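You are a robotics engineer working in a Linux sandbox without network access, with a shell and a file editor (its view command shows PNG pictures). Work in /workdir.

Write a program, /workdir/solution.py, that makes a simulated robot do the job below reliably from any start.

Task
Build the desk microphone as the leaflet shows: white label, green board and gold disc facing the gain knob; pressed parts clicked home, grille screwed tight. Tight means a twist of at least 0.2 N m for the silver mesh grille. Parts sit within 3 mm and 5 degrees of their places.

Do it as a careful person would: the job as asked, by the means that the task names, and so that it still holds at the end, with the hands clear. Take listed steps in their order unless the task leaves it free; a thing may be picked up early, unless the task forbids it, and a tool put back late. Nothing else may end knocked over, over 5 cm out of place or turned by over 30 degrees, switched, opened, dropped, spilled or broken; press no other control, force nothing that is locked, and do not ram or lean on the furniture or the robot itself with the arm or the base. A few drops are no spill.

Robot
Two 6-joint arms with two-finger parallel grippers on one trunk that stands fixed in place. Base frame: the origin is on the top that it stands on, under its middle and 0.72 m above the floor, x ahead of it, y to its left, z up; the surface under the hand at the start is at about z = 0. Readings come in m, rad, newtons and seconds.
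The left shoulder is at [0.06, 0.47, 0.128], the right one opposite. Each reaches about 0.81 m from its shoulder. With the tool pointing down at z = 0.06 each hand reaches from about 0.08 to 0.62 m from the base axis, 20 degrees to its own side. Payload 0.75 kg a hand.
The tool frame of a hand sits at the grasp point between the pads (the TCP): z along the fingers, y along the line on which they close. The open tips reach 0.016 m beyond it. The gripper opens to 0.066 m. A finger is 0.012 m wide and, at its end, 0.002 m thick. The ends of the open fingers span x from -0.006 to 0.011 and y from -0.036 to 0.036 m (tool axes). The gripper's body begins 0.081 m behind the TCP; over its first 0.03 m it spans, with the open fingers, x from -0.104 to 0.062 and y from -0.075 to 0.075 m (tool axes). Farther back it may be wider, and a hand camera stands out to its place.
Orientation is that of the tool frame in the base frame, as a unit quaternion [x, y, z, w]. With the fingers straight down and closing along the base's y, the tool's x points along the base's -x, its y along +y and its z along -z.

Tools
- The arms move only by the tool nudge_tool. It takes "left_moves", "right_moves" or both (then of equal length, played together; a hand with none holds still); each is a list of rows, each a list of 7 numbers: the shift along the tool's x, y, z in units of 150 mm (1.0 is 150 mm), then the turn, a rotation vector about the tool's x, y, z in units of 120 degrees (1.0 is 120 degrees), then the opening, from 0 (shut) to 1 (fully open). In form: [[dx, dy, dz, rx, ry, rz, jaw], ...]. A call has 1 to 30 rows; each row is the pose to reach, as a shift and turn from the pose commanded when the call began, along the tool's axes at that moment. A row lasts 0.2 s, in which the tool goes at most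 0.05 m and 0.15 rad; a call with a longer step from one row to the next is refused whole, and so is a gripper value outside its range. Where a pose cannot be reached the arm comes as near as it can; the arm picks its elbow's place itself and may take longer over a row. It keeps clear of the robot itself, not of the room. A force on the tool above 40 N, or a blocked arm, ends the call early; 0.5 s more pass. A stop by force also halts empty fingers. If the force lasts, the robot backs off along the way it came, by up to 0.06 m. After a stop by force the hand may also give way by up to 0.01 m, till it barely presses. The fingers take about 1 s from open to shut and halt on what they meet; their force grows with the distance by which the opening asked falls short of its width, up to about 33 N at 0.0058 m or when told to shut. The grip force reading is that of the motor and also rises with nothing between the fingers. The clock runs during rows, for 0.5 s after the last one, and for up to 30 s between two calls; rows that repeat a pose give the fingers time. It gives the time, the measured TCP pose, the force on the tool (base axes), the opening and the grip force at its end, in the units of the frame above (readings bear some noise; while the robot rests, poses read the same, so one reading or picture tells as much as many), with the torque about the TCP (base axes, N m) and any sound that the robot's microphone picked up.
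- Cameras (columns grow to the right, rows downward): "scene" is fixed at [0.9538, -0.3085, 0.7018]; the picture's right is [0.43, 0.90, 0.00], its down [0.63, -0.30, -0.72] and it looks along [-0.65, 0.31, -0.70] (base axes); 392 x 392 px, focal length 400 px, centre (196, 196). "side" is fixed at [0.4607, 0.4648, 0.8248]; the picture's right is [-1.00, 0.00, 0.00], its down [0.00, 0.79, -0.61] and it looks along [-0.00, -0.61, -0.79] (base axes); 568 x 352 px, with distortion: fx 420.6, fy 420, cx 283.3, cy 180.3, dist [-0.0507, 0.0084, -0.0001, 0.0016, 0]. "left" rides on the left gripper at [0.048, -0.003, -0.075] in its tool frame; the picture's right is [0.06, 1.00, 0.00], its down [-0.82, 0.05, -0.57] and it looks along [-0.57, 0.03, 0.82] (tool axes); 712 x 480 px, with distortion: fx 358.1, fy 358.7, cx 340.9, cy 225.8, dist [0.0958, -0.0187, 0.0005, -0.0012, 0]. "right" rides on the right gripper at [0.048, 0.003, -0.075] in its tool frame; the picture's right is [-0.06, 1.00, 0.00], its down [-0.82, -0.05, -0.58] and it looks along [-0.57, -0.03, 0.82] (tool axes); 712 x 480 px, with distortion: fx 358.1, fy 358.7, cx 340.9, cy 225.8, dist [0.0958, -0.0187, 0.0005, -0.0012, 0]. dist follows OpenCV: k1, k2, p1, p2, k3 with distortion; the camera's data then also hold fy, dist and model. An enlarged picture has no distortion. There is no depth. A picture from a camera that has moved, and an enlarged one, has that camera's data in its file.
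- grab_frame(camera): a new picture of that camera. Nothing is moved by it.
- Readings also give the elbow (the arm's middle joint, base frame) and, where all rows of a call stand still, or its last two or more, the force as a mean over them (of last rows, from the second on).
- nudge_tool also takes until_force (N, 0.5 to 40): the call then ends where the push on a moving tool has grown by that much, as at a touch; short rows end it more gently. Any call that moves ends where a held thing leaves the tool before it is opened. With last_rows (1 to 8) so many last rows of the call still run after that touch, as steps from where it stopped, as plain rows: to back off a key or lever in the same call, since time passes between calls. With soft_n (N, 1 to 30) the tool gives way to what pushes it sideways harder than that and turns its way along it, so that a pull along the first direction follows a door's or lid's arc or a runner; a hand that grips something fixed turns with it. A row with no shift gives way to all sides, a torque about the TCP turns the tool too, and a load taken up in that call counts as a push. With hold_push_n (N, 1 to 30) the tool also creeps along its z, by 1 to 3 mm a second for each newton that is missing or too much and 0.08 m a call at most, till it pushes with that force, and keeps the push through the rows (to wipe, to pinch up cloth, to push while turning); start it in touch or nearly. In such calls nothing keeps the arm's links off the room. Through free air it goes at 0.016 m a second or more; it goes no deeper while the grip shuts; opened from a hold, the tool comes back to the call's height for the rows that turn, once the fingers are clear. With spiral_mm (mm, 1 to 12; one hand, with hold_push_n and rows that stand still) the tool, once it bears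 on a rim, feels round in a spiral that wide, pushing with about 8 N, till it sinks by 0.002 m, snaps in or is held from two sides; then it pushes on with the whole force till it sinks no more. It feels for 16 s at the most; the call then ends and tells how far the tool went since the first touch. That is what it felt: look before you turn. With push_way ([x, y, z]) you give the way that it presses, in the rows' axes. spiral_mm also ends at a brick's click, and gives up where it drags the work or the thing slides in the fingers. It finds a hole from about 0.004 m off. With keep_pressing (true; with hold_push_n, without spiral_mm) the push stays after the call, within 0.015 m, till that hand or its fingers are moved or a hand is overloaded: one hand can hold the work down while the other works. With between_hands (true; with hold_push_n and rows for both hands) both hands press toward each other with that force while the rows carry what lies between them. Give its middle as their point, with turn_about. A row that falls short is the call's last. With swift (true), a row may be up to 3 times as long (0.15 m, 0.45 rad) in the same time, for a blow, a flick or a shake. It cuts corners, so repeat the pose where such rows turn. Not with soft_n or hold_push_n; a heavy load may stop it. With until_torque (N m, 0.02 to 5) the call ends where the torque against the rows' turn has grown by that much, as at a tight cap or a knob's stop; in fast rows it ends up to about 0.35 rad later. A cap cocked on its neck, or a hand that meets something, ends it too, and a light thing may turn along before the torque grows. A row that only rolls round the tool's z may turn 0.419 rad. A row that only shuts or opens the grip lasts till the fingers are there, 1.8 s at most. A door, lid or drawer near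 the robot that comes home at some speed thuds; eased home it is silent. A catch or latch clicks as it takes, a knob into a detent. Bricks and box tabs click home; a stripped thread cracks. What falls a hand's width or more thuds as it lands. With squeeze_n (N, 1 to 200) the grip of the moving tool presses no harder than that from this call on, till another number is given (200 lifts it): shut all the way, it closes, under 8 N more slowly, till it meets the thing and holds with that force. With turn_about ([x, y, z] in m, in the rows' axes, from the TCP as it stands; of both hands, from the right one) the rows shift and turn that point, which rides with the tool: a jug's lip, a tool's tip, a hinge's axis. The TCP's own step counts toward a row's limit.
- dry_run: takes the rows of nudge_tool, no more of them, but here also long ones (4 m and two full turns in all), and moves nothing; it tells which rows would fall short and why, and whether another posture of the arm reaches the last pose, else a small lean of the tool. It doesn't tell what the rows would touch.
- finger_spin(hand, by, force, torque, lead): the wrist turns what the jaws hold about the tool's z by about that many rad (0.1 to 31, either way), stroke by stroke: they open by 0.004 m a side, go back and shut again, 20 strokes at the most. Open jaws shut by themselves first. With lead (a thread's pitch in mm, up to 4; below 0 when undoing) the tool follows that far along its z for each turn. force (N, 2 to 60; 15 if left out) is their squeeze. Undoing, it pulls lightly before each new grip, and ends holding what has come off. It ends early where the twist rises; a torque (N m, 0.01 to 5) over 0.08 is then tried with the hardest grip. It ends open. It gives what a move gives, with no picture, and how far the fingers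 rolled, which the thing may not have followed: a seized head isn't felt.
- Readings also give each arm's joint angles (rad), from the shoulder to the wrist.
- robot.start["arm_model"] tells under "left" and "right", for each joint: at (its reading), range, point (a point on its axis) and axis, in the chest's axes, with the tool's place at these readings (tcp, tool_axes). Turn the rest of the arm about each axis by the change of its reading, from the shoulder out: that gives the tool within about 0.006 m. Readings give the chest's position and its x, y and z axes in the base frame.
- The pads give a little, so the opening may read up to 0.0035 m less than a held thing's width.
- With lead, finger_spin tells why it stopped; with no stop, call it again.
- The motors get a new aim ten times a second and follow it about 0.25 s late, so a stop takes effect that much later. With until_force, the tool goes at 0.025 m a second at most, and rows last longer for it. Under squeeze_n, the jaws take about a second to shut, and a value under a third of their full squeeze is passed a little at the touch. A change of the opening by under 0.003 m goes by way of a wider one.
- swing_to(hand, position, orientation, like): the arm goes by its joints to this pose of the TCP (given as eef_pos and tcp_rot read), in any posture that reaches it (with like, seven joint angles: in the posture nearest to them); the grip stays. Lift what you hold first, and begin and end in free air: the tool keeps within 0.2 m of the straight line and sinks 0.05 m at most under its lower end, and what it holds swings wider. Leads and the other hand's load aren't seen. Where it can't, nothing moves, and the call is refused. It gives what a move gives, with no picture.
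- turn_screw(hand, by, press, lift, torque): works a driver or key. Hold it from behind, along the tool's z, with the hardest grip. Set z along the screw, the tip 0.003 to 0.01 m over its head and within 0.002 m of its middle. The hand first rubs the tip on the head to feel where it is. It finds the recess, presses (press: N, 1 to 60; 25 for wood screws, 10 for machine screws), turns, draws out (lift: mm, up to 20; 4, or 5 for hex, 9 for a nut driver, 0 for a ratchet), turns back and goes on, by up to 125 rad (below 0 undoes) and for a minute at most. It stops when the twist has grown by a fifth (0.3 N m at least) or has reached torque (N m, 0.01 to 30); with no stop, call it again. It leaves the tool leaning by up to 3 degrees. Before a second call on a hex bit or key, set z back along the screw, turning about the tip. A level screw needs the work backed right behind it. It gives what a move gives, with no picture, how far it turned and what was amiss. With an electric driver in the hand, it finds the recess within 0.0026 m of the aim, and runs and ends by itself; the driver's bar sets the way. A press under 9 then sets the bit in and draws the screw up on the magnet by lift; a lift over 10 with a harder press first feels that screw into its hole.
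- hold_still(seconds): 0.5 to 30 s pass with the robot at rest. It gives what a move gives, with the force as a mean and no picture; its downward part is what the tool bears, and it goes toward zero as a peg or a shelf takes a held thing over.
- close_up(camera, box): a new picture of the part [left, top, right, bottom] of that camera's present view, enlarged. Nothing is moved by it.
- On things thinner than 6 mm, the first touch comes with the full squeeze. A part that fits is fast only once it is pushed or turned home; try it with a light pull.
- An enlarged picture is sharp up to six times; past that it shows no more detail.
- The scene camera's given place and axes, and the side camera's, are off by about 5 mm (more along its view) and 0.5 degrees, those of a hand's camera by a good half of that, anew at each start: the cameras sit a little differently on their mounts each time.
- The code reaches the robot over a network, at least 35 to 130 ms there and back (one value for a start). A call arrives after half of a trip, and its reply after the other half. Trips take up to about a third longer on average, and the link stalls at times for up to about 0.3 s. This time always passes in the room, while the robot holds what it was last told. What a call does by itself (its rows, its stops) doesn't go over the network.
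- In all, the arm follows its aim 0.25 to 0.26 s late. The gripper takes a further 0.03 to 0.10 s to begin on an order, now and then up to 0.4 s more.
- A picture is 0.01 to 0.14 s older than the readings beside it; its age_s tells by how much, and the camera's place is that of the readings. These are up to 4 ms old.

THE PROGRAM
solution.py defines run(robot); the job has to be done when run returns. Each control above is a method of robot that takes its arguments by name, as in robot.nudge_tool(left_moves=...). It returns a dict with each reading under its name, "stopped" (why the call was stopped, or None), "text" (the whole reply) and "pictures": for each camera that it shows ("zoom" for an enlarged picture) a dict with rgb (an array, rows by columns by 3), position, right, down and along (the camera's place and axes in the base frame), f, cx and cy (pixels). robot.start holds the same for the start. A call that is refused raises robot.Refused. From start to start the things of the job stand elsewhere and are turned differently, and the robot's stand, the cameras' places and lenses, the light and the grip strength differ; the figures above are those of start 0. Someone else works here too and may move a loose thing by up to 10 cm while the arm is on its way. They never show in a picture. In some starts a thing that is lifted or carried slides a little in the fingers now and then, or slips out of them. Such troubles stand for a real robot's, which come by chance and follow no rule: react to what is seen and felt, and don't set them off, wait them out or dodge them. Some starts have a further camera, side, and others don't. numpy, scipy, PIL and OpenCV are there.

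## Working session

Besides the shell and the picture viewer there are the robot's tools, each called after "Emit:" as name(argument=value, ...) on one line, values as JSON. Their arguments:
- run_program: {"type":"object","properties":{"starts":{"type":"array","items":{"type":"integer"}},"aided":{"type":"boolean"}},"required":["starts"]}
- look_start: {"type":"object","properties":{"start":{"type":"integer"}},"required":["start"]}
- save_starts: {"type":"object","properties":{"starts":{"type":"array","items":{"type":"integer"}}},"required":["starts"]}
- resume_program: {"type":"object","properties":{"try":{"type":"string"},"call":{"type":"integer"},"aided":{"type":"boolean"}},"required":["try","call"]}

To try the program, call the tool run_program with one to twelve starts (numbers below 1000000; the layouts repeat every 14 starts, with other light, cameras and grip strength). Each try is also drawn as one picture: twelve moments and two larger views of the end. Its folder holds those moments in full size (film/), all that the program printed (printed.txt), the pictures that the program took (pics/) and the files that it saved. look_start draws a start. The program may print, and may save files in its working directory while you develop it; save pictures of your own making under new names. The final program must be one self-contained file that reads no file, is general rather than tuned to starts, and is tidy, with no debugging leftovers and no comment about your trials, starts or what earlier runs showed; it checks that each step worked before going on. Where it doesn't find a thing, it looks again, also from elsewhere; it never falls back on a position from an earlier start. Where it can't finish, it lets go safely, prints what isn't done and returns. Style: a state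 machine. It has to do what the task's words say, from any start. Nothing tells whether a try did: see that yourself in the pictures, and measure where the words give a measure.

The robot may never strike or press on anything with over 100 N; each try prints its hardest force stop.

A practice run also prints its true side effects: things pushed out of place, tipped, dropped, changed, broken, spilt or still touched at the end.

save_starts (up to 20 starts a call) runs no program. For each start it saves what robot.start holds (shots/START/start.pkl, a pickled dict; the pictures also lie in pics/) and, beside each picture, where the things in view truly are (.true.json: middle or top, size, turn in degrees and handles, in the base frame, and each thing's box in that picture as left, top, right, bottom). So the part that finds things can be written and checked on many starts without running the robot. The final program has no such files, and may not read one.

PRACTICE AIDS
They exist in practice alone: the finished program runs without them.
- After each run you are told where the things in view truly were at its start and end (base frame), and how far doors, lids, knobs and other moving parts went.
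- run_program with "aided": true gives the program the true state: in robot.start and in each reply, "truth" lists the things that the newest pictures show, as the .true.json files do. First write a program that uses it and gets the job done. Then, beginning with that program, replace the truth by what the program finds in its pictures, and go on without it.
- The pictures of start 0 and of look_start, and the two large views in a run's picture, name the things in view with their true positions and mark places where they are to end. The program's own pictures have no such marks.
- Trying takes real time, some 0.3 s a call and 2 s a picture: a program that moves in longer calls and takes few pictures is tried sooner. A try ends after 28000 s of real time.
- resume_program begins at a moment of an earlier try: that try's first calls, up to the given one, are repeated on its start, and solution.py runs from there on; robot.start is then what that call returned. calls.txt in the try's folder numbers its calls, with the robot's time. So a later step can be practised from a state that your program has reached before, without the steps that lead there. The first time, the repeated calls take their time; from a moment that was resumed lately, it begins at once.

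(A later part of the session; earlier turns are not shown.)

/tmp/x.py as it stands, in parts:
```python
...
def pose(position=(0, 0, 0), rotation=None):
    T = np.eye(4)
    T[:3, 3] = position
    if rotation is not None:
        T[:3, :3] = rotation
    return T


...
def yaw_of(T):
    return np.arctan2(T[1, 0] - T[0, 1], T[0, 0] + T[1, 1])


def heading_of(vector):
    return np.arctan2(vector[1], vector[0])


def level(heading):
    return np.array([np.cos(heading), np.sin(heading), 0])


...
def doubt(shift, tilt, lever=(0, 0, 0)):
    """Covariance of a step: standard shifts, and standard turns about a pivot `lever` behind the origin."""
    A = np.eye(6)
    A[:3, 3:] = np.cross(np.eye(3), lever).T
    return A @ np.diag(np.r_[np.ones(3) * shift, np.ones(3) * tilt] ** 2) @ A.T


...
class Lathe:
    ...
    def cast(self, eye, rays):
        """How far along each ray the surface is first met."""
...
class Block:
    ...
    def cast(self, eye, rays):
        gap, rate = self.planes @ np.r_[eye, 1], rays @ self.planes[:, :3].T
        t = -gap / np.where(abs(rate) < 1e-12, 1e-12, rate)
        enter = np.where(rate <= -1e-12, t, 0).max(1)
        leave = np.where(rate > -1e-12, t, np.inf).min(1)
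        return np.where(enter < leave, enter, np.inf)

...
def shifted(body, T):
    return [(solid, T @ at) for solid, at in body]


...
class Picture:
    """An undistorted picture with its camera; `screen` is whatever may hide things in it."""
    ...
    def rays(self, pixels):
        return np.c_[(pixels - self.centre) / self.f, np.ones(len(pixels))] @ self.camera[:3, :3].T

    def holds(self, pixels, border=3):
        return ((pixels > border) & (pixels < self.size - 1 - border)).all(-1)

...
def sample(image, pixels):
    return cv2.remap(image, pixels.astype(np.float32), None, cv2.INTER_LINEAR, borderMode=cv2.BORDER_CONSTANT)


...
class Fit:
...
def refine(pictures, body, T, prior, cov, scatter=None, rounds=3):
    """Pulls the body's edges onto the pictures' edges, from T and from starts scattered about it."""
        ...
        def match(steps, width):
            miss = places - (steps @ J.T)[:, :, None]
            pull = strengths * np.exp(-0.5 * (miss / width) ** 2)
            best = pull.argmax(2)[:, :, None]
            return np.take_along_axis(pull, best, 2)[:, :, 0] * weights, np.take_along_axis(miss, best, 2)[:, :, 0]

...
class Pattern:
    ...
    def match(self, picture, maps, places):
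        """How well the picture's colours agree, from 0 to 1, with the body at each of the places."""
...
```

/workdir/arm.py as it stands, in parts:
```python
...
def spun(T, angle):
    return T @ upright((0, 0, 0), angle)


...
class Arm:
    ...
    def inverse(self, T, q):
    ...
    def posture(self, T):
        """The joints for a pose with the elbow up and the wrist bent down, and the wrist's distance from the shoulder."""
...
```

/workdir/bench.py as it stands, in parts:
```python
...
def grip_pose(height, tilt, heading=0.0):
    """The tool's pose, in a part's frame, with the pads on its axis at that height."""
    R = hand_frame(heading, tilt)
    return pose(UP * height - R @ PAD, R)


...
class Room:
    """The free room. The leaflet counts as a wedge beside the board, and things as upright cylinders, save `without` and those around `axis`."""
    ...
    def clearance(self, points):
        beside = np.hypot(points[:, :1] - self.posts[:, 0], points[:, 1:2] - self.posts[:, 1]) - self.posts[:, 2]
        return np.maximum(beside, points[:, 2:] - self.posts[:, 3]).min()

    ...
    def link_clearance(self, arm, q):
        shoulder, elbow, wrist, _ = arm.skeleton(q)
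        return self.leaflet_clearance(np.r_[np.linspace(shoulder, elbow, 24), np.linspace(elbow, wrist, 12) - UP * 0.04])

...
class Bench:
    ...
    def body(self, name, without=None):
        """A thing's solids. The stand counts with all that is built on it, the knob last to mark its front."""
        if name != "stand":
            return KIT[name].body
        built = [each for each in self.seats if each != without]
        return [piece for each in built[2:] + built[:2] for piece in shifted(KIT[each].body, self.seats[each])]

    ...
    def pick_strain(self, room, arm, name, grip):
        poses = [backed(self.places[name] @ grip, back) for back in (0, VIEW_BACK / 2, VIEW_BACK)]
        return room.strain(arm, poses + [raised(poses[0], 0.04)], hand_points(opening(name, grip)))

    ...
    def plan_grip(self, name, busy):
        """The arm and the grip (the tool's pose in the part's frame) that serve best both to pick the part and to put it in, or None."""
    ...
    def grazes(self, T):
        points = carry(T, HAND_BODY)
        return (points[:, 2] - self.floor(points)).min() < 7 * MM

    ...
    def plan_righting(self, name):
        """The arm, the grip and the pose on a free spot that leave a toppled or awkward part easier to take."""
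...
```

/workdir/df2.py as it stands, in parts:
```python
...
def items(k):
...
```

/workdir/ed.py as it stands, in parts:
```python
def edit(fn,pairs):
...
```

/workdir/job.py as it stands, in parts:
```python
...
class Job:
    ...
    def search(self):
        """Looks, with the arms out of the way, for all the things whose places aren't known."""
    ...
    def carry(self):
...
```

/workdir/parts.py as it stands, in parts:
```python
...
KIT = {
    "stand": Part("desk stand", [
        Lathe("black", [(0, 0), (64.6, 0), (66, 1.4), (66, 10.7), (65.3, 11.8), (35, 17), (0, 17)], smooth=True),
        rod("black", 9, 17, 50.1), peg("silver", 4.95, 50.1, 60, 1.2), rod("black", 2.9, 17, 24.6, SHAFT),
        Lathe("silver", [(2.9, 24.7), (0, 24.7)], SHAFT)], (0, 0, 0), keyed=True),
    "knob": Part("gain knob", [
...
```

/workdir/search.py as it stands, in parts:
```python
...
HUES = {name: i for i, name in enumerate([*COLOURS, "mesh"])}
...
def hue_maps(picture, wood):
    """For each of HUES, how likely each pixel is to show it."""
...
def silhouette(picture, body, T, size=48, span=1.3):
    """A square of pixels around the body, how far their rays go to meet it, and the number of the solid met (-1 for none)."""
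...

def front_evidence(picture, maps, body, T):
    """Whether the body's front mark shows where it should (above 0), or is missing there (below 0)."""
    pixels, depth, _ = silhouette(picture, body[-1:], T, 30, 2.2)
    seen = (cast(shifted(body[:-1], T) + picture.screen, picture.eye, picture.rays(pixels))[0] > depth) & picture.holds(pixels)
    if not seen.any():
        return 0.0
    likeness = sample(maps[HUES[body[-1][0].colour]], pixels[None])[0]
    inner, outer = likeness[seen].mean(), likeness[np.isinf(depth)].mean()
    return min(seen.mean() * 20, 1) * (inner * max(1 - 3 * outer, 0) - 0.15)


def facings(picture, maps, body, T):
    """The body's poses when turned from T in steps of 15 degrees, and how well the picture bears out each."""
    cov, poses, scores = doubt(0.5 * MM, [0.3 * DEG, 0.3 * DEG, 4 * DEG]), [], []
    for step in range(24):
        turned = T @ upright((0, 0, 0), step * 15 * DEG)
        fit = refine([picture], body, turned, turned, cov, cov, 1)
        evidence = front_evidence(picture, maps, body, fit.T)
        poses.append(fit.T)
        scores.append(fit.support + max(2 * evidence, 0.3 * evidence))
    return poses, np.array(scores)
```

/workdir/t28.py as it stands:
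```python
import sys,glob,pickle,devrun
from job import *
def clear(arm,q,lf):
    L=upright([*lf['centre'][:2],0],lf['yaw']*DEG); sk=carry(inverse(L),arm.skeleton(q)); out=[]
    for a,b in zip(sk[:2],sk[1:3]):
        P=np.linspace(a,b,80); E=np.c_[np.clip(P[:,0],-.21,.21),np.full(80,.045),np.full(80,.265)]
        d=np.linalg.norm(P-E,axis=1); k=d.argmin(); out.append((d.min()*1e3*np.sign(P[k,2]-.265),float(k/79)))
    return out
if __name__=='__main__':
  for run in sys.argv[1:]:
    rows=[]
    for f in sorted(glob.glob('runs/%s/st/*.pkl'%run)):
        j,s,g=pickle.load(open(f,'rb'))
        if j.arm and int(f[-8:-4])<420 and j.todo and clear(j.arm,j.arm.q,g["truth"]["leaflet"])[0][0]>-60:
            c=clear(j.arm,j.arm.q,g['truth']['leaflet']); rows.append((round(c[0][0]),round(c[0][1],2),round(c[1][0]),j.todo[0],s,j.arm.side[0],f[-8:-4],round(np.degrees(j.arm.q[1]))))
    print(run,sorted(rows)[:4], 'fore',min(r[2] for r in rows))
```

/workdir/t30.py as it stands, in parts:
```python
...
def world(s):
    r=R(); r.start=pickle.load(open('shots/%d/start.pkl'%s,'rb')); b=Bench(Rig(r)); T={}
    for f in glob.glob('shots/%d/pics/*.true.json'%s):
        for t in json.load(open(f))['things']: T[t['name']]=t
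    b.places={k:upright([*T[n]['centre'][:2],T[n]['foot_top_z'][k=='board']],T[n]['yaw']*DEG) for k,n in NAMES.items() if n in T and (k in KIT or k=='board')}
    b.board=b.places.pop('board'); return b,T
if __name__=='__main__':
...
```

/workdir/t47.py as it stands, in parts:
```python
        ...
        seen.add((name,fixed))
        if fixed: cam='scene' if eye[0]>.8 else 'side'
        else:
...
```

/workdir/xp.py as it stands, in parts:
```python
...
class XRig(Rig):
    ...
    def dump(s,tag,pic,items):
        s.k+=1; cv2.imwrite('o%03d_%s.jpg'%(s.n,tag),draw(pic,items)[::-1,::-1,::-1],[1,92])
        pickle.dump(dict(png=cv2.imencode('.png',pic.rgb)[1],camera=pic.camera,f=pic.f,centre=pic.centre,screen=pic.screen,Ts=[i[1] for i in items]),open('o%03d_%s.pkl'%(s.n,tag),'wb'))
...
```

```bash
cd /workdir && sed -i "s/if fixed: cam='scene' if eye\[0\]>.8 else 'side'/if fixed: cam=min((c for c in ('scene','side') if c in j.rig.lenses),key=lambda c:np.linalg.norm(eye-j.rig.lenses[c]['position']))/" t47.py && python3 t47.py && cat > t48.py <<'E'
import pickle,sys,importlib,os
os.environ['OMP_NUM_THREADS']=os.environ['OPENBLAS_NUM_THREADS']='1'
import devrun
from job import *
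import search
from multiprocessing import Pool
def new(picture, maps, body, T):
    pixels, depth, _ = silhouette(picture, body[-1:], T, 64, 1.4)
    rest = cast(shifted(body[:-1], T) + picture.screen, picture.eye, picture.rays(pixels))[0]
    seen = (rest > depth) & picture.holds(pixels)
    if not seen.any(): return 0.0,0,0
    away = distance_transform_edt(~seen.reshape(64, 64)).ravel()
    likeness = sample(maps[HUES[body[-1][0].colour]], pixels[None])[0]
    return seen.mean(),likeness[seen].mean(),likeness[(away>1.5)&(away<5)].mean()
def load(o):
    d=pickle.load(open(o['f'],'rb')); P=Picture(cv2.imdecode(d['png'],1),d['camera'],d['f'],d['centre'],d['screen']); return P,hue_maps(P,o['wood']),d['fit']
def one(o):
    cv2.setNumThreads(1)
    P,maps,T=load(o); body=KIT[o['name']].body
    if o['cam'] in('scene','side'): T=spun(T,o['yaw']-yaw_of(T))
    cov=doubt(0.5*MM,[0.3*DEG,0.3*DEG,4*DEG]); row=[]
    for k in range(0,24,2):
        t=spun(T,k*15*DEG); fit=refine([P],body,t,t,cov,cov,1); row.append([fit.support,search.front_evidence(P,maps,body,fit.T),*new(P,maps,body,fit.T)[:3]])
    return o,np.array(row)
if __name__=='__main__':
  os_=[o for o in pickle.load(open('keyed.pkl','rb')) if not(o['name']=='stand' and o['cam'] in('left','right'))]
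  pickle.dump(Pool(2).map(one,os_),open('keyed_res.pkl','wb'))
E
time python3 t48.py
cat > t49.py <<'E'
import pickle,numpy as np
np.set_printoptions(linewidth=250,suppress=True,precision=2)
res=pickle.load(open('keyed_res.pkl','rb'))
V={'old':lambda r:r[:,0]+np.maximum(2*r[:,1],.3*r[:,1]),
 'new':lambda r:r[:,0]+np.minimum(r[:,2]*50,1)*(r[:,3]-r[:,4]-.25),
 'new15':lambda r:r[:,0]+np.minimum(r[:,2]*50,1)*(r[:,3]-r[:,4]-.15),
 'newq':lambda r:r[:,0]+np.minimum(r[:,2]*50,1)*(r[:,3]*np.maximum(1-1.5*r[:,4],0)-.15)}
for name in('mount','chassis','capsule','stand'):
  for fixed in (1,0):
    rows=[r for o,r in res if o['name']==name and (o['cam'] in('scene','side'))==fixed]
    if not rows: continue
    print(name,'fixed' if fixed else 'hand','share',np.array([r[0,2] for r in rows]))
    for k,f in V.items(): print('  %5s'%k,np.array([f(r)[0]-f(r)[2:11].max() for r in rows]))
E
python3 t49.py
```

```text
Counter({('stand', 'right'): 21, ('stand', 'scene'): 20, ('chassis', 'scene'): 20, ('mount', 'scene'): 20, ('capsule', 'scene'): 20, ('chassis', 'right'): 13, ('mount', 'right'): 12, ('capsule', 'left'): 6, ('capsule', 'right'): 5, ('mount', 'left'): 2})
mount fixed share [0.01 0.   0.01 0.02 0.02 0.01 0.   0.02 0.   0.01 0.02 0.02 0.02 0.01 0.   0.02 0.01 0.   0.   0.  ]
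    old [ 0.1   0.    0.11  0.16  0.21  0.16 -0.    0.15  0.06  0.13  0.22  0.16  0.21  0.16 -0.    0.15  0.14 -0.    0.01  0.01]
    new [ 0.35  0.    0.34  0.46  0.35  0.33 -0.    0.59  0.08  0.31  0.5   0.46  0.35  0.33 -0.    0.59  0.31 -0.    0.01  0.  ]
  new15 [ 0.41  0.    0.41  0.56  0.45  0.4  -0.    0.69  0.1   0.37  0.59  0.56  0.45  0.4  -0.    0.69  0.37 -0.    0.01  0.  ]
   newq [ 0.4   0.    0.39  0.53  0.4   0.38 -0.    0.68  0.1   0.37  0.57  0.53  0.4   0.38 -0.    0.68  0.37 -0.    0.01  0.  ]
mount hand share [0.05 0.05 0.   0.   0.   0.05 0.   0.   0.   0.04 0.   0.03 0.   0.  ]
    old [ 0.25  0.39 -0.   -0.    0.    0.31  0.   -0.   -0.    0.33  0.    0.24  0.    0.  ]
    new [ 0.51  0.55 -0.   -0.    0.    0.53  0.   -0.   -0.    0.54  0.    0.53  0.    0.  ]
  new15 [ 0.61  0.65 -0.   -0.    0.    0.63  0.   -0.   -0.    0.64  0.    0.63  0.    0.  ]
   newq [ 0.61  0.64 -0.   -0.    0.    0.62  0.   -0.   -0.    0.63  0.    0.63  0.    0.  ]
chassis fixed share [0.03 0.   0.05 0.08 0.11 0.04 0.   0.1  0.   0.01 0.05 0.08 0.11 0.04 0.   0.1  0.01 0.   0.   0.  ]
    old [ 0.15  0.01  0.12  0.26  0.35  0.17 -0.    0.2   0.    0.1   0.22  0.26  0.35  0.16 -0.01  0.2   0.1   0.    0.    0.  ]
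    new [ 0.13  0.01  0.24  0.04  0.12  0.17 -0.    0.19 -0.    0.21  0.01  0.04  0.12  0.17 -0.    0.19  0.22  0.    0.02  0.  ]
  new15 [ 0.23  0.01  0.34  0.04  0.22  0.23 -0.    0.2  -0.    0.25  0.02  0.04  0.22  0.23 -0.    0.2   0.25  0.    0.02  0.  ]
   newq [ 0.21  0.01  0.28  0.08  0.18  0.18 -0.    0.24 -0.    0.24  0.05  0.08  0.18  0.18 -0.    0.24  0.24  0.    0.01  0.  ]
chassis hand share [0.01 0.01 0.   0.01 0.   0.   0.01 0.   0.   0.01 0.   0.02 0.  ]
    old [0.1  0.08 0.04 0.1  0.06 0.02 0.1  0.07 0.05 0.06 0.05 0.09 0.05]
    new [0.2  0.19 0.04 0.16 0.11 0.08 0.23 0.12 0.08 0.2  0.08 0.31 0.08]
  new15 [0.25 0.24 0.04 0.19 0.11 0.08 0.26 0.12 0.08 0.26 0.08 0.33 0.08]
   newq [0.24 0.21 0.04 0.17 0.11 0.08 0.21 0.12 0.08 0.23 0.08 0.29 0.08]
capsule fixed share [0.11 0.01 0.18 0.16 0.18 0.13 0.01 0.22 0.05 0.13 0.17 0.16 0.18 0.13 0.01 0.22 0.13 0.01 0.01 0.03]
    old [0.92 0.01 1.01 1.22 1.25 1.15 0.06 1.21 0.19 0.93 1.13 1.22 1.25 1.15 0.06 1.21 0.92 0.02 0.01 0.02]
    new [0.49 0.17 0.45 0.55 0.57 0.51 0.24 0.55 0.27 0.44 0.52 0.55 0.58 0.51 0.24 0.55 0.43 0.03 0.17 0.04]
  new15 [0.57 0.13 0.55 0.65 0.67 0.6  0.17 0.65 0.34 0.53 0.61 0.65 0.68 0.6  0.17 0.65 0.51 0.05 0.11 0.09]
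   newq [0.55 0.1  0.53 0.64 0.66 0.6  0.16 0.64 0.33 0.52 0.6  0.64 0.66 0.6  0.16 0.64 0.51 0.06 0.09 0.1 ]
capsule hand share [0. 0. 0. 0. 0. 0. 0. 0. 0. 0. 0.]
    old [0.2  0.18 0.16 0.17 0.2  0.16 0.16 0.16 0.18 0.17 0.2 ]
    new [0.4  0.39 0.37 0.38 0.41 0.38 0.37 0.37 0.39 0.38 0.4 ]
  new15 [0.3  0.29 0.27 0.28 0.31 0.28 0.27 0.27 0.29 0.28 0.3 ]
   newq [0.3  0.28 0.26 0.27 0.3  0.27 0.26 0.27 0.29 0.27 0.3 ]
stand fixed share [0.39 0.4  0.37 0.36 0.37 0.38 0.4  0.33 0.37 0.37 0.37 0.36 0.37 0.38 0.4  0.33 0.37 0.4  0.38 0.39]
    old [1.1  1.08 1.2  1.23 1.2  1.16 0.93 1.24 1.14 1.06 1.09 1.23 1.2  1.16 0.92 1.24 1.12 0.87 0.92 1.19]
    new [0.68 0.66 0.68 0.75 0.71 0.71 0.52 0.66 0.65 0.69 0.68 0.75 0.72 0.71 0.52 0.66 0.71 0.47 0.63 0.73]
  new15 [0.68 0.66 0.68 0.75 0.71 0.71 0.52 0.66 0.65 0.69 0.68 0.75 0.72 0.71 0.52 0.66 0.71 0.47 0.63 0.73]
   newq [0.65 0.63 0.6  0.7  0.57 0.65 0.51 0.49 0.63 0.66 0.67 0.7  0.57 0.65 0.51 0.49 0.68 0.44 0.57 0.7 ]
real	0m42.837s
user	1m19.928s
sys	0m1.792s
```

```bash
cd /workdir && grep -h "TRUTH" runs/0[34]*/log.txt | python3 -c "
import sys,re,numpy as np
for l in sys.stdin:
    m=re.match(r'\s*TRUTH (\d+) (.*?) \[(.*?)\] -> \[(.*?)\] yaw (\S+) (\S+) tilt (\S+)',l)
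    if not m: continue
    a,b=[np.array(eval(x)) for x in m.group(3,4)]
    if abs(a[2]-b[2])<.002 and np.linalg.norm(a-b)>.02 and a[2]<.06: print(m.group(1,2),a,b,'d %.0f'%(np.linalg.norm(a-b)*1e3),m.group(5,6,7))
" | sort -u | head -40; cat runs/047_start120/calls.txt | sed -n 26,150p | awk '{printf "%s:%s%s ",$1,$2,($4=="close_up"?"c":"")}'
```

```text
('117', 'black shock mount') [ 0.436 -0.169  0.023] [ 0.416 -0.168  0.023] d 20 ('134.0', '129.0', '0')
('129', 'blue body tube') [ 0.18  -0.22   0.032] [ 0.271 -0.21   0.032] d 92 ('44.0', '45.0', '0')
('138', 'blue body tube') [ 0.584 -0.182  0.032] [ 0.555 -0.25   0.032] d 74 ('135.0', '135.0', '0')
('169', 'gold trim ring') [0.31  0.089 0.012] [0.369 0.101 0.012] d 60 ('135.0', '134.0', '0')
('305', 'silver mesh grille') [0.172 0.087 0.036] [0.182 0.036 0.036] d 52 ('135.0', '133.0', '0')
('31', 'orange gain knob') [ 0.522 -0.106  0.014] [ 0.584 -0.115  0.014] d 63 ('134.0', '133.0', '0')
('34', 'orange gain knob') [ 0.255 -0.147  0.014] [ 0.24  -0.222  0.014] d 76 ('44.0', '50.0', '0')
('80', 'black shock mount') [ 0.179 -0.082  0.023] [ 0.24  -0.125  0.023] d 75 ('44.0', '45.0', '0')
('91', 'gold trim ring') [0.427 0.035 0.012] [0.495 0.061 0.012] d 73 ('48.0', '41.0', '0')
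26:24.6 27:24.6c 28:24.8c 29:25.0c 30:28.0 31:28.1c 32:30.2 33:30.2c 34:32.5 35:35.3 36:35.3c 37:35.5c 38:37.8 39:41.9 40:41.9c 41:42.0c 42:42.1c 43:42.2c 44:42.3c 45:42.4c 46:42.5c 47:42.6c 48:42.7c 49:42.8c 50:42.9c 51:43.0c 52:43.1c 53:43.6c 54:49.5 55:49.5c 56:51.6 57:51.6c 58:53.1 59:55.3 60:58.5 61:58.5c 62:60.8 63:60.9c 64:62.4 65:64.5 66:67.6 67:67.7c 68:69.9 69:70.0c 70:72.0 71:72.1c 72:74.9 73:77.7 74:80.1 75:80.1c 76:81.9 77:83.0 78:85.0 79:87.1 80:90.3 81:90.4c 82:92.7 83:92.8c 84:94.8 85:94.9c 86:95.9 87:96.9 88:99.8 89:101.8 90:104.6 91:104.6c 92:106.3 93:107.5 94:109.4 95:111.6 96:114.8 97:114.8c 98:117.1 99:117.1c 100:119.2 101:119.2c 102:120.3 103:121.2 104:122.3 105:123.2 106:126.0 107:128.0 108:130.0 109:130.0c 110:131.7 111:132.8 112:134.8 113:136.9 114:140.2 115:140.3c 116:142.5 117:142.6c 118:144.4 119:144.4c 120:145.5 121:146.5 122:147.4 123:148.5 124:151.7 125:153.8 126:156.2 127:156.2c 128:157.9 129:159.1 130:161.0 131:163.2 132:166.4 133:166.5c 134:168.7 135:168.8c 136:170.7 137:170.7c 138:171.8 139:172.7 140:175.7 141:178.1 142:180.6 143:180.6c 144:182.5 145:183.7 146:185.6 147:187.8 148:193.7 
```

```bash
cd /workdir && cat > e2.py <<'E'
from ed import edit
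edit('search.py',[(('def front_evidence','def facings'),'''def front_evidence(picture, maps, body, T):
    """Whether the body's front mark stands out where it should (above 0), or is missing there (below 0)."""
    pixels, depth, _ = silhouette(picture, body[-1:], T, 64, 1.4)
    seen = (cast(shifted(body[:-1], T) + picture.screen, picture.eye, picture.rays(pixels))[0] > depth) & picture.holds(pixels)
    if not seen.any():
        return 0.0
    away = distance_transform_edt(~seen.reshape(64, 64)).ravel()
    likeness = sample(maps[HUES[body[-1][0].colour]], pixels[None])[0]
    inner, outer = likeness[seen].mean(), likeness[(away > 1.5) & (away < 5)].mean()
    return min(seen.mean() * 50, 1) * (inner * max(1 - 1.5 * outer, 0) - 0.15)


'''),
('''        evidence = front_evidence(picture, maps, body, fit.T)
        poses.append(fit.T)
        scores.append(fit.support + max(2 * evidence, 0.3 * evidence))
''','''        poses.append(fit.T)
        scores.append(fit.support + front_evidence(picture, maps, body, fit.T))
''')])
E
cat ed.py; python3 e2.py; sed -n '/def front_evidence/,$p' search.py; python3 t46.py | grep -E "merit|tot"
cat > t50.py <<'E'
from t30 import *
from t28 import clear as lclear
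b,T=world(8); print(T['leaflet']['centre'],T['leaflet']['yaw'],T['leaflet']['size']); arm=b.rig.arms['right']
b.places['knob'][:2,3]=(.6,-.126); room=Room(b,b.places['knob'][:3,3]); P=b.places['knob']; h0=heading_of(P[:3,3]-arm.shoulder)
for t in (20,28,36,44,52,60):
    row=[]
    for dh in (-40,-20,0,20,40):
        G=pose(P[:3,3])@grip_pose(.0085,t*DEG,h0+dh*DEG); q,r=arm.posture(G); g=inverse(P)@G
        row.append('r%.3f b%2.0f c%3.0f w%3.0f s%4.0f%s'%(r,q[BEND]/DEG,lclear(arm,q,T['leaflet'])[0][0],room.link_clearance(arm,q)/MM,b.pick_strain(room,arm,'knob',g),'G' if b.grazes(G) else ' '))
    print(t,' | '.join(row))
E
python3 t50.py
```

```text
def edit(fn,pairs):
    s=open(fn).read()
    for a,b in pairs:
        if isinstance(a,tuple):
            i=s.index(a[0]); j=s.index(a[1],i); s=s[:i]+b+s[j:]
        else:
            assert s.count(a)==1,(a,s.count(a)); s=s.replace(a,b)
    open(fn,'w').write(s)
def front_evidence(picture, maps, body, T):
    """Whether the body's front mark stands out where it should (above 0), or is missing there (below 0)."""
    pixels, depth, _ = silhouette(picture, body[-1:], T, 64, 1.4)
    seen = (cast(shifted(body[:-1], T) + picture.screen, picture.eye, picture.rays(pixels))[0] > depth) & picture.holds(pixels)
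    if not seen.any():
        return 0.0
    away = distance_transform_edt(~seen.reshape(64, 64)).ravel()
    likeness = sample(maps[HUES[body[-1][0].colour]], pixels[None])[0]
    inner, outer = likeness[seen].mean(), likeness[(away > 1.5) & (away < 5)].mean()
    return min(seen.mean() * 50, 1) * (inner * max(1 - 1.5 * outer, 0) - 0.15)


def facings(picture, maps, body, T):
    """The body's poses when turned from T in steps of 15 degrees, and how well the picture bears out each."""
    cov, poses, scores = doubt(0.5 * MM, [0.3 * DEG, 0.3 * DEG, 4 * DEG]), [], []
    for step in range(24):
        turned = T @ upright((0, 0, 0), step * 15 * DEG)
        fit = refine([picture], body, turned, turned, cov, cov, 1)
        poses.append(fit.T)
        scores.append(fit.support + front_evidence(picture, maps, body, fit.T))
    return poses, np.array(scores)
119 merit 0.26 [ 484.37 -301.5     1.81] yaw 39 lean 3
 tot [0.51 0.48 0.5  0.51 0.48 0.47 0.47 0.48 0.5  0.51 0.48 0.47 0.48 0.48 0.52 0.55 0.49 0.47 0.44 0.43 0.53 0.57 0.59 0.53] 330
122 merit 0.35 [ 488.9  -306.62    6.09] yaw -142 lean 4
 tot [1.06 1.03 1.08 1.1  1.04 1.02 1.02 1.03 1.08 1.09 1.01 1.04 1.24 1.34 1.48 1.54 1.2  1.04 0.96 0.94 1.14 1.21 1.15 1.09] 225
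126 merit 0.24 [ 481.35 -299.02    1.46] yaw 39 lean 2
 tot [1.52 1.49 1.56 1.59 1.52 1.51 1.51 1.52 1.59 1.61 1.5  1.53 1.73 1.83 1.99 2.06 1.7  1.52 1.46 1.48 1.75 1.83 1.73 1.58] 225
[0.166, -0.277, 0.133] 149.0 [0.42, 0.193, 0.265]
20 r0.597 b74 c-70 w-55 s inf  | r0.584 b65 c-47 w-47 s inf  | r0.580 b62 c-39 w-43 s inf  | r0.584 b65 c-43 w-47 s inf  | r0.597 b74 c-65 w-59 s inf 
28 r0.576 b61 c-43 w-46 s  90  | r0.558 b50 c-20 w-30 s inf  | r0.551 b45 c-11 w-25 s inf  | r0.558 b50 c-14 w-30 s inf  | r0.576 b61 c-33 w-42 s inf 
36 r0.557 b52 c-29 w-35 s  64  | r0.533 b37 c -5 w-17 s inf  | r0.524 b30 c  7 w-12 s inf  | r0.533 b37 c  4 w-17 s inf  | r0.557 b52 c-15 w-29 s inf 
44 r0.540 b46 c-22 w-29 s  50  | r0.510 b27 c  4 w-12 s inf  | r0.499 b16 c 17 w -6 s inf  | r0.510 b27 c 15 w-10 s inf  | r0.540 b46 c -4 w-24 s inf 
52 r0.526 b44 c-21 w-27 s  47G | r0.490 b22 c  7 w-11 s infG | r0.477 b 2 c 21 w -4 s infG | r0.490 b22 c 20 w -8 s infG | r0.526 b44 c -2 w-21 s infG
60 r0.515 b45 c-24 w-29 s infG | r0.474 b24 c  5 w-12 s infG | r0.459 b11 c 20 w -4 s infG | r0.474 b24 c 20 w -9 s infG | r0.515 b45 c -2 w-22 s infG
```

```bash
cd /workdir; cat > t51.py <<'E'
import os; os.environ['OMP_NUM_THREADS']=os.environ['OPENBLAS_NUM_THREADS']='1'
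from t30 import *
from t28 import clear as lclear
from multiprocessing import Pool
import time
def scene(s,name,seed):
    b,T=world(s); rng=np.random.default_rng(seed)
    for k in STEPS:
        if k==name: break
        b.places.pop(k,None); b.seats[k]=KIT[k].seat
    if name not in b.places: return None,None
    room=Room(b,None,name); P=b.places[name].copy()
    for _ in range(200):
        p=P[:3,3]+level(rng.uniform(0,7))*rng.uniform(.05,.1); r=KIT[name].radius
        if (abs(carry(inverse(b.board),p))[:2]<BOARD_HALF-r).all() and room.clearance(np.r_[p[:2],.0071][None]+[0,0,.02])>.019 and (np.hypot(*(room.posts[2:,:2]-p[:2]).T)-room.posts[2:,2]).min()>r+.025: break
    b.places[name][:3,3]=p
    return b,T
def leaf(arm,G,T):
    c=lclear(arm,arm.posture(G)[0],T['leaflet'])[0][0]; return min(99,c if c>-90 else 99)
def one(a):
    b,T=scene(*a); name=a[1]
    if b is None: return None
    plan=b.plan_grip(name,None)
    if plan is None: return a,np.inf,-99,b.places[name][:2,3]
    arm,g=plan; return a,b.pick_strain(Room(b,b.places[name][:3,3]),arm,name,g),leaf(arm,b.places[name]@g,T),b.places[name][:2,3]
if __name__=='__main__':
    jobs=[(s,n,k+s*10) for s in (0,5,8,12,21,15,6,23) for n in STEPS for k in range(4)]
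    t=time.time(); res=[r for r in Pool(2).map(one,jobs,4) if r]; pickle.dump(res,open('mc.pkl','wb')); print(time.time()-t)
    for n in STEPS:
        rr=[r for r in res if r[0][1]==n]; print(n,len(rr),'none',sum(np.isinf(r[1]) for r in rr),'c<0',sum(-99<r[2]<0 for r in rr),'c<12',sum(-99<r[2]<12 for r in rr),' '.join('%d:s%.0f/c%.0f'%(r[0][0],r[1],r[2]) for r in rr if r[2]<12 or r[1]>20))
E
timeout 550 python3 t51.py
```

```text
85.89381718635559
knob 32 none 0 c<0 13 c<12 14 0:s25/c-5 0:s98/c-52 0:s37/c-18 5:s43/c-24 5:s75/c-42 8:s61/c-23 8:s95/c-51 12:s25/c-8 12:s21/c-11 12:s96/c-54 21:s63/c-29 21:s45/c-20 21:s35/c-9 21:s27/c4
mount 32 none 0 c<0 0 c<12 0 
chassis 32 none 2 c<0 0 c<12 2 15:s9/c2 15:s8/c3 6:sinf/c-99 23:sinf/c-99
tube 32 none 0 c<0 4 c<12 5 0:s27/c-8 5:s27/c-5 8:s42/c-8 8:s23/c-2 12:s13/c3
ring 32 none 3 c<0 2 c<12 2 15:s51/c-36 15:s53/c-40 15:sinf/c-99 15:sinf/c-99 23:sinf/c-99
capsule 32 none 1 c<0 0 c<12 1 5:s6/c11 15:sinf/c-99
grille 32 none 0 c<0 0 c<12 0 
foam 32 none 0 c<0 1 c<12 2 15:s31/c-27 23:s26/c10
```

```bash
cd /workdir && cat > t52.py <<'E'
from t51 import *
def best(b,T,name,room):
    P=b.places[name]; out=(np.inf,None)
    for arm in b.rig.arms.values():
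        if np.linalg.norm(P[:3,3]-arm.shoulder)>.8: continue
        for t in range(-18,61,6):
            for h in range(0,360,90 if name=='capsule' else 10):
                g=grip_pose(STEPS[name].height*MM,t*DEG,h*DEG)
                if arm.posture(P@g)[1]>FULL_REACH or b.grazes(P@g): continue
                s=b.pick_strain(room,arm,name,g)
                if s<out[0]: out=(s,'%s t%d s%.0f c%.0f r%.3f'%(arm.side[0],t,s,leaf(arm,P@g,T),arm.posture(P@g)[1]))
    return out[1]
def two(r):
    a=r[0]; b,T=scene(*a); name=a[1]; P=b.places[name]
    line='%s %s at %s direct s%.0f c%.0f | any: %s'%(a[0],name,r[3].round(3),r[1],r[2],best(b,T,name,Room(b,P[:3,3])))
    t=time.time()
    try: arm,g,spot=b.plan_righting(name); line+=' | righting c%.0f (%.0fs)'%(leaf(arm,P@g,T),time.time()-t)
    except Setback: line+=' | righting none'
    b.places={k:v for k,v in b.places.items() if k in(name,'stand')}
    return line+' | free: %s'%best(b,T,name,Room(b,P[:3,3]))
if __name__=='__main__':
    res=[r for r in pickle.load(open('mc.pkl','rb')) if r[2]<2]
    print('\n'.join(Pool(2).map(two,res,1)))
E
timeout 550 python3 t52.py
```

```text
multiprocessing.pool.RemoteTraceback: 
"""
Traceback (most recent call last):
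  File "/workdir/t52.py", line 17, in two
    try: arm,g,spot=b.plan_righting(name); line+=' | righting c%.0f (%.0fs)'%(leaf(arm,P@g,T),time.time()-t)
                    ~~~~~~~~~~~~~~~^^^^^^
  File "/workdir/bench.py", line 260, in plan_righting
    for spot, (rest, drawback) in product(spots, self.better_rests(name, grip)):
                                  ~~~~~~~^^^^^^^^^^^^^^^^^^^^^^^^^^^^^^^^^^^^^^
  File "/workdir/bench.py", line 247, in better_rests
    yield rest, drawback + (KIT[name].keyed and not toppled(rest)) * wrap(yaw_of(rest) - self.front) ** 2
                                                                          ~~~~~~~~~~~~~^~~~~~~~~~~~
TypeError: unsupported operand type(s) for -: 'float' and 'NoneType'
"""

The above exception was the direct cause of the following exception:

Traceback (most recent call last):
  File "/workdir/t52.py", line 23, in <module>
    print('\n'.join(Pool(2).map(two,res,1)))
                    ~~~~~~~~~~~^^^^^^^^^^^
TypeError: unsupported operand type(s) for -: 'float' and 'NoneType'
```

```bash
cd /workdir && sed -i "s/b.board=b.places.pop('board'); return b,T/b.board=b.places.pop('board'); b.front=yaw_of(b.places['stand']); return b,T/" t30.py && timeout 550 python3 t52.py
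```

```text
0 knob at [ 0.558 -0.093] direct s25 c-5 | any: r t36 s18 c8 r0.511 | righting c-2 (1s) | free: r t48 s13 c15 r0.483
0 knob at [ 0.561 -0.025] direct s98 c-52 | any: l t42 s6 c99 r0.579 | righting c99 (1s) | free: l t42 s6 c99 r0.579
0 knob at [ 0.56  -0.072] direct s37 c-18 | any: l t48 s10 c99 r0.590 | righting c99 (1s) | free: l t48 s10 c99 r0.590
0 tube at [ 0.635 -0.145] direct s27 c-8 | any: r t48 s25 c-4 r0.514 | righting c-3 (1s) | free: r t48 s25 c-4 r0.514
5 knob at [ 0.562 -0.072] direct s43 c-24 | any: l t48 s10 c99 r0.589 | righting c99 (1s) | free: l t48 s10 c99 r0.589
5 knob at [ 0.586 -0.085] direct s75 c-42 | any: r t48 s28 c-13 r0.513 | righting c-46 (1s) | free: r t42 s22 c-6 r0.516
5 tube at [ 0.635 -0.147] direct s27 c-5 | any: r t54 s22 c1 r0.512 | righting c3 (1s) | free: r t54 s22 c1 r0.512
8 knob at [ 0.592 -0.101] direct s61 c-23 | any: r t48 s25 c-1 r0.508 | righting c-34 (1s) | free: r t42 s20 c8 r0.514
8 knob at [ 0.583 -0.049] direct s95 c-51 | any: l t48 s24 c99 r0.586 | righting c99 (1s) | free: l t48 s24 c99 r0.586
8 tube at [ 0.663 -0.165] direct s42 c-8 | any: r t54 s32 c7 r0.518 | righting c2 (1s) | free: r t54 s32 c7 r0.518
8 tube at [ 0.591 -0.086] direct s23 c-2 | any: r t42 s22 c4 r0.522 | righting c4 (1s) | free: r t42 s22 c4 r0.522
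12 knob at [ 0.567 -0.117] direct s25 c-8 | any: r t42 s15 c12 r0.486 | righting none | free: r t36 s8 c9 r0.502
12 knob at [ 0.521 -0.05 ] direct s21 c-11 | any: l t42 s3 c99 r0.563 | righting c99 (1s) | free: l t42 s3 c99 r0.563
12 knob at [ 0.613 -0.095] direct s96 c-54 | any: r t48 s44 c-24 r0.528 | righting c-47 (1s) | free: r t48 s28 c-19 r0.527
21 knob at [ 0.6   -0.097] direct s63 c-29 | any: r t48 s28 c-2 r0.516 | righting c-43 (1s) | free: r t48 s22 c6 r0.514
21 knob at [ 0.53  -0.024] direct s45 c-20 | any: l t36 s2 c99 r0.568 | righting c99 (1s) | free: l t36 s2 c99 r0.568
21 knob at [ 0.542 -0.053] direct s35 c-9 | any: l t42 s4 c99 r0.578 | righting c99 (1s) | free: l t42 s4 c99 r0.578
15 chassis at [ 0.284 -0.087] direct s9 c2 | any: r t0 s0 c99 r0.482 | righting c99 (2s) | free: r t0 s0 c99 r0.482
15 ring at [0.568 0.061] direct s51 c-36 | any: r t48 s9 c99 r0.584 | righting c99 (1s) | free: r t48 s9 c99 r0.584
15 ring at [0.542 0.026] direct s53 c-40 | any: r t36 s4 c99 r0.577 | righting c99 (1s) | free: r t36 s4 c99 r0.577
15 ring at [0.61  0.092] direct sinf c-99 | any: l t48 s78 c-55 r0.560 | righting none | free: l t48 s32 c-24 r0.525
15 ring at [0.614 0.099] direct sinf c-99 | any: l t48 s77 c-53 r0.558 | righting none | free: l t48 s30 c-24 r0.525
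15 capsule at [0.471 0.096] direct sinf c-99 | any: l t0 s47 c-32 r0.567 | righting c-32 (1s) | free: l t0 s47 c-32 r0.567
15 foam at [0.635 0.129] direct s31 c-27 | any: l t54 s25 c-20 r0.519 | righting c-17 (1s) | free: l t54 s25 c-20 r0.519
6 chassis at [ 0.077 -0.109] direct sinf c-99 | any: r t-12 s0 c99 r0.357 | righting c99 (2s) | free: r t-12 s0 c99 r0.357
23 chassis at [ 0.064 -0.105] direct sinf c-99 | any: r t-18 s0 c99 r0.339 | righting c99 (2s) | free: r t-18 s0 c99 r0.339
23 ring at [0.543 0.042] direct sinf c-99 | any: r t48 s3 c99 r0.564 | righting c99 (1s) | free: r t48 s2 c99 r0.564
```

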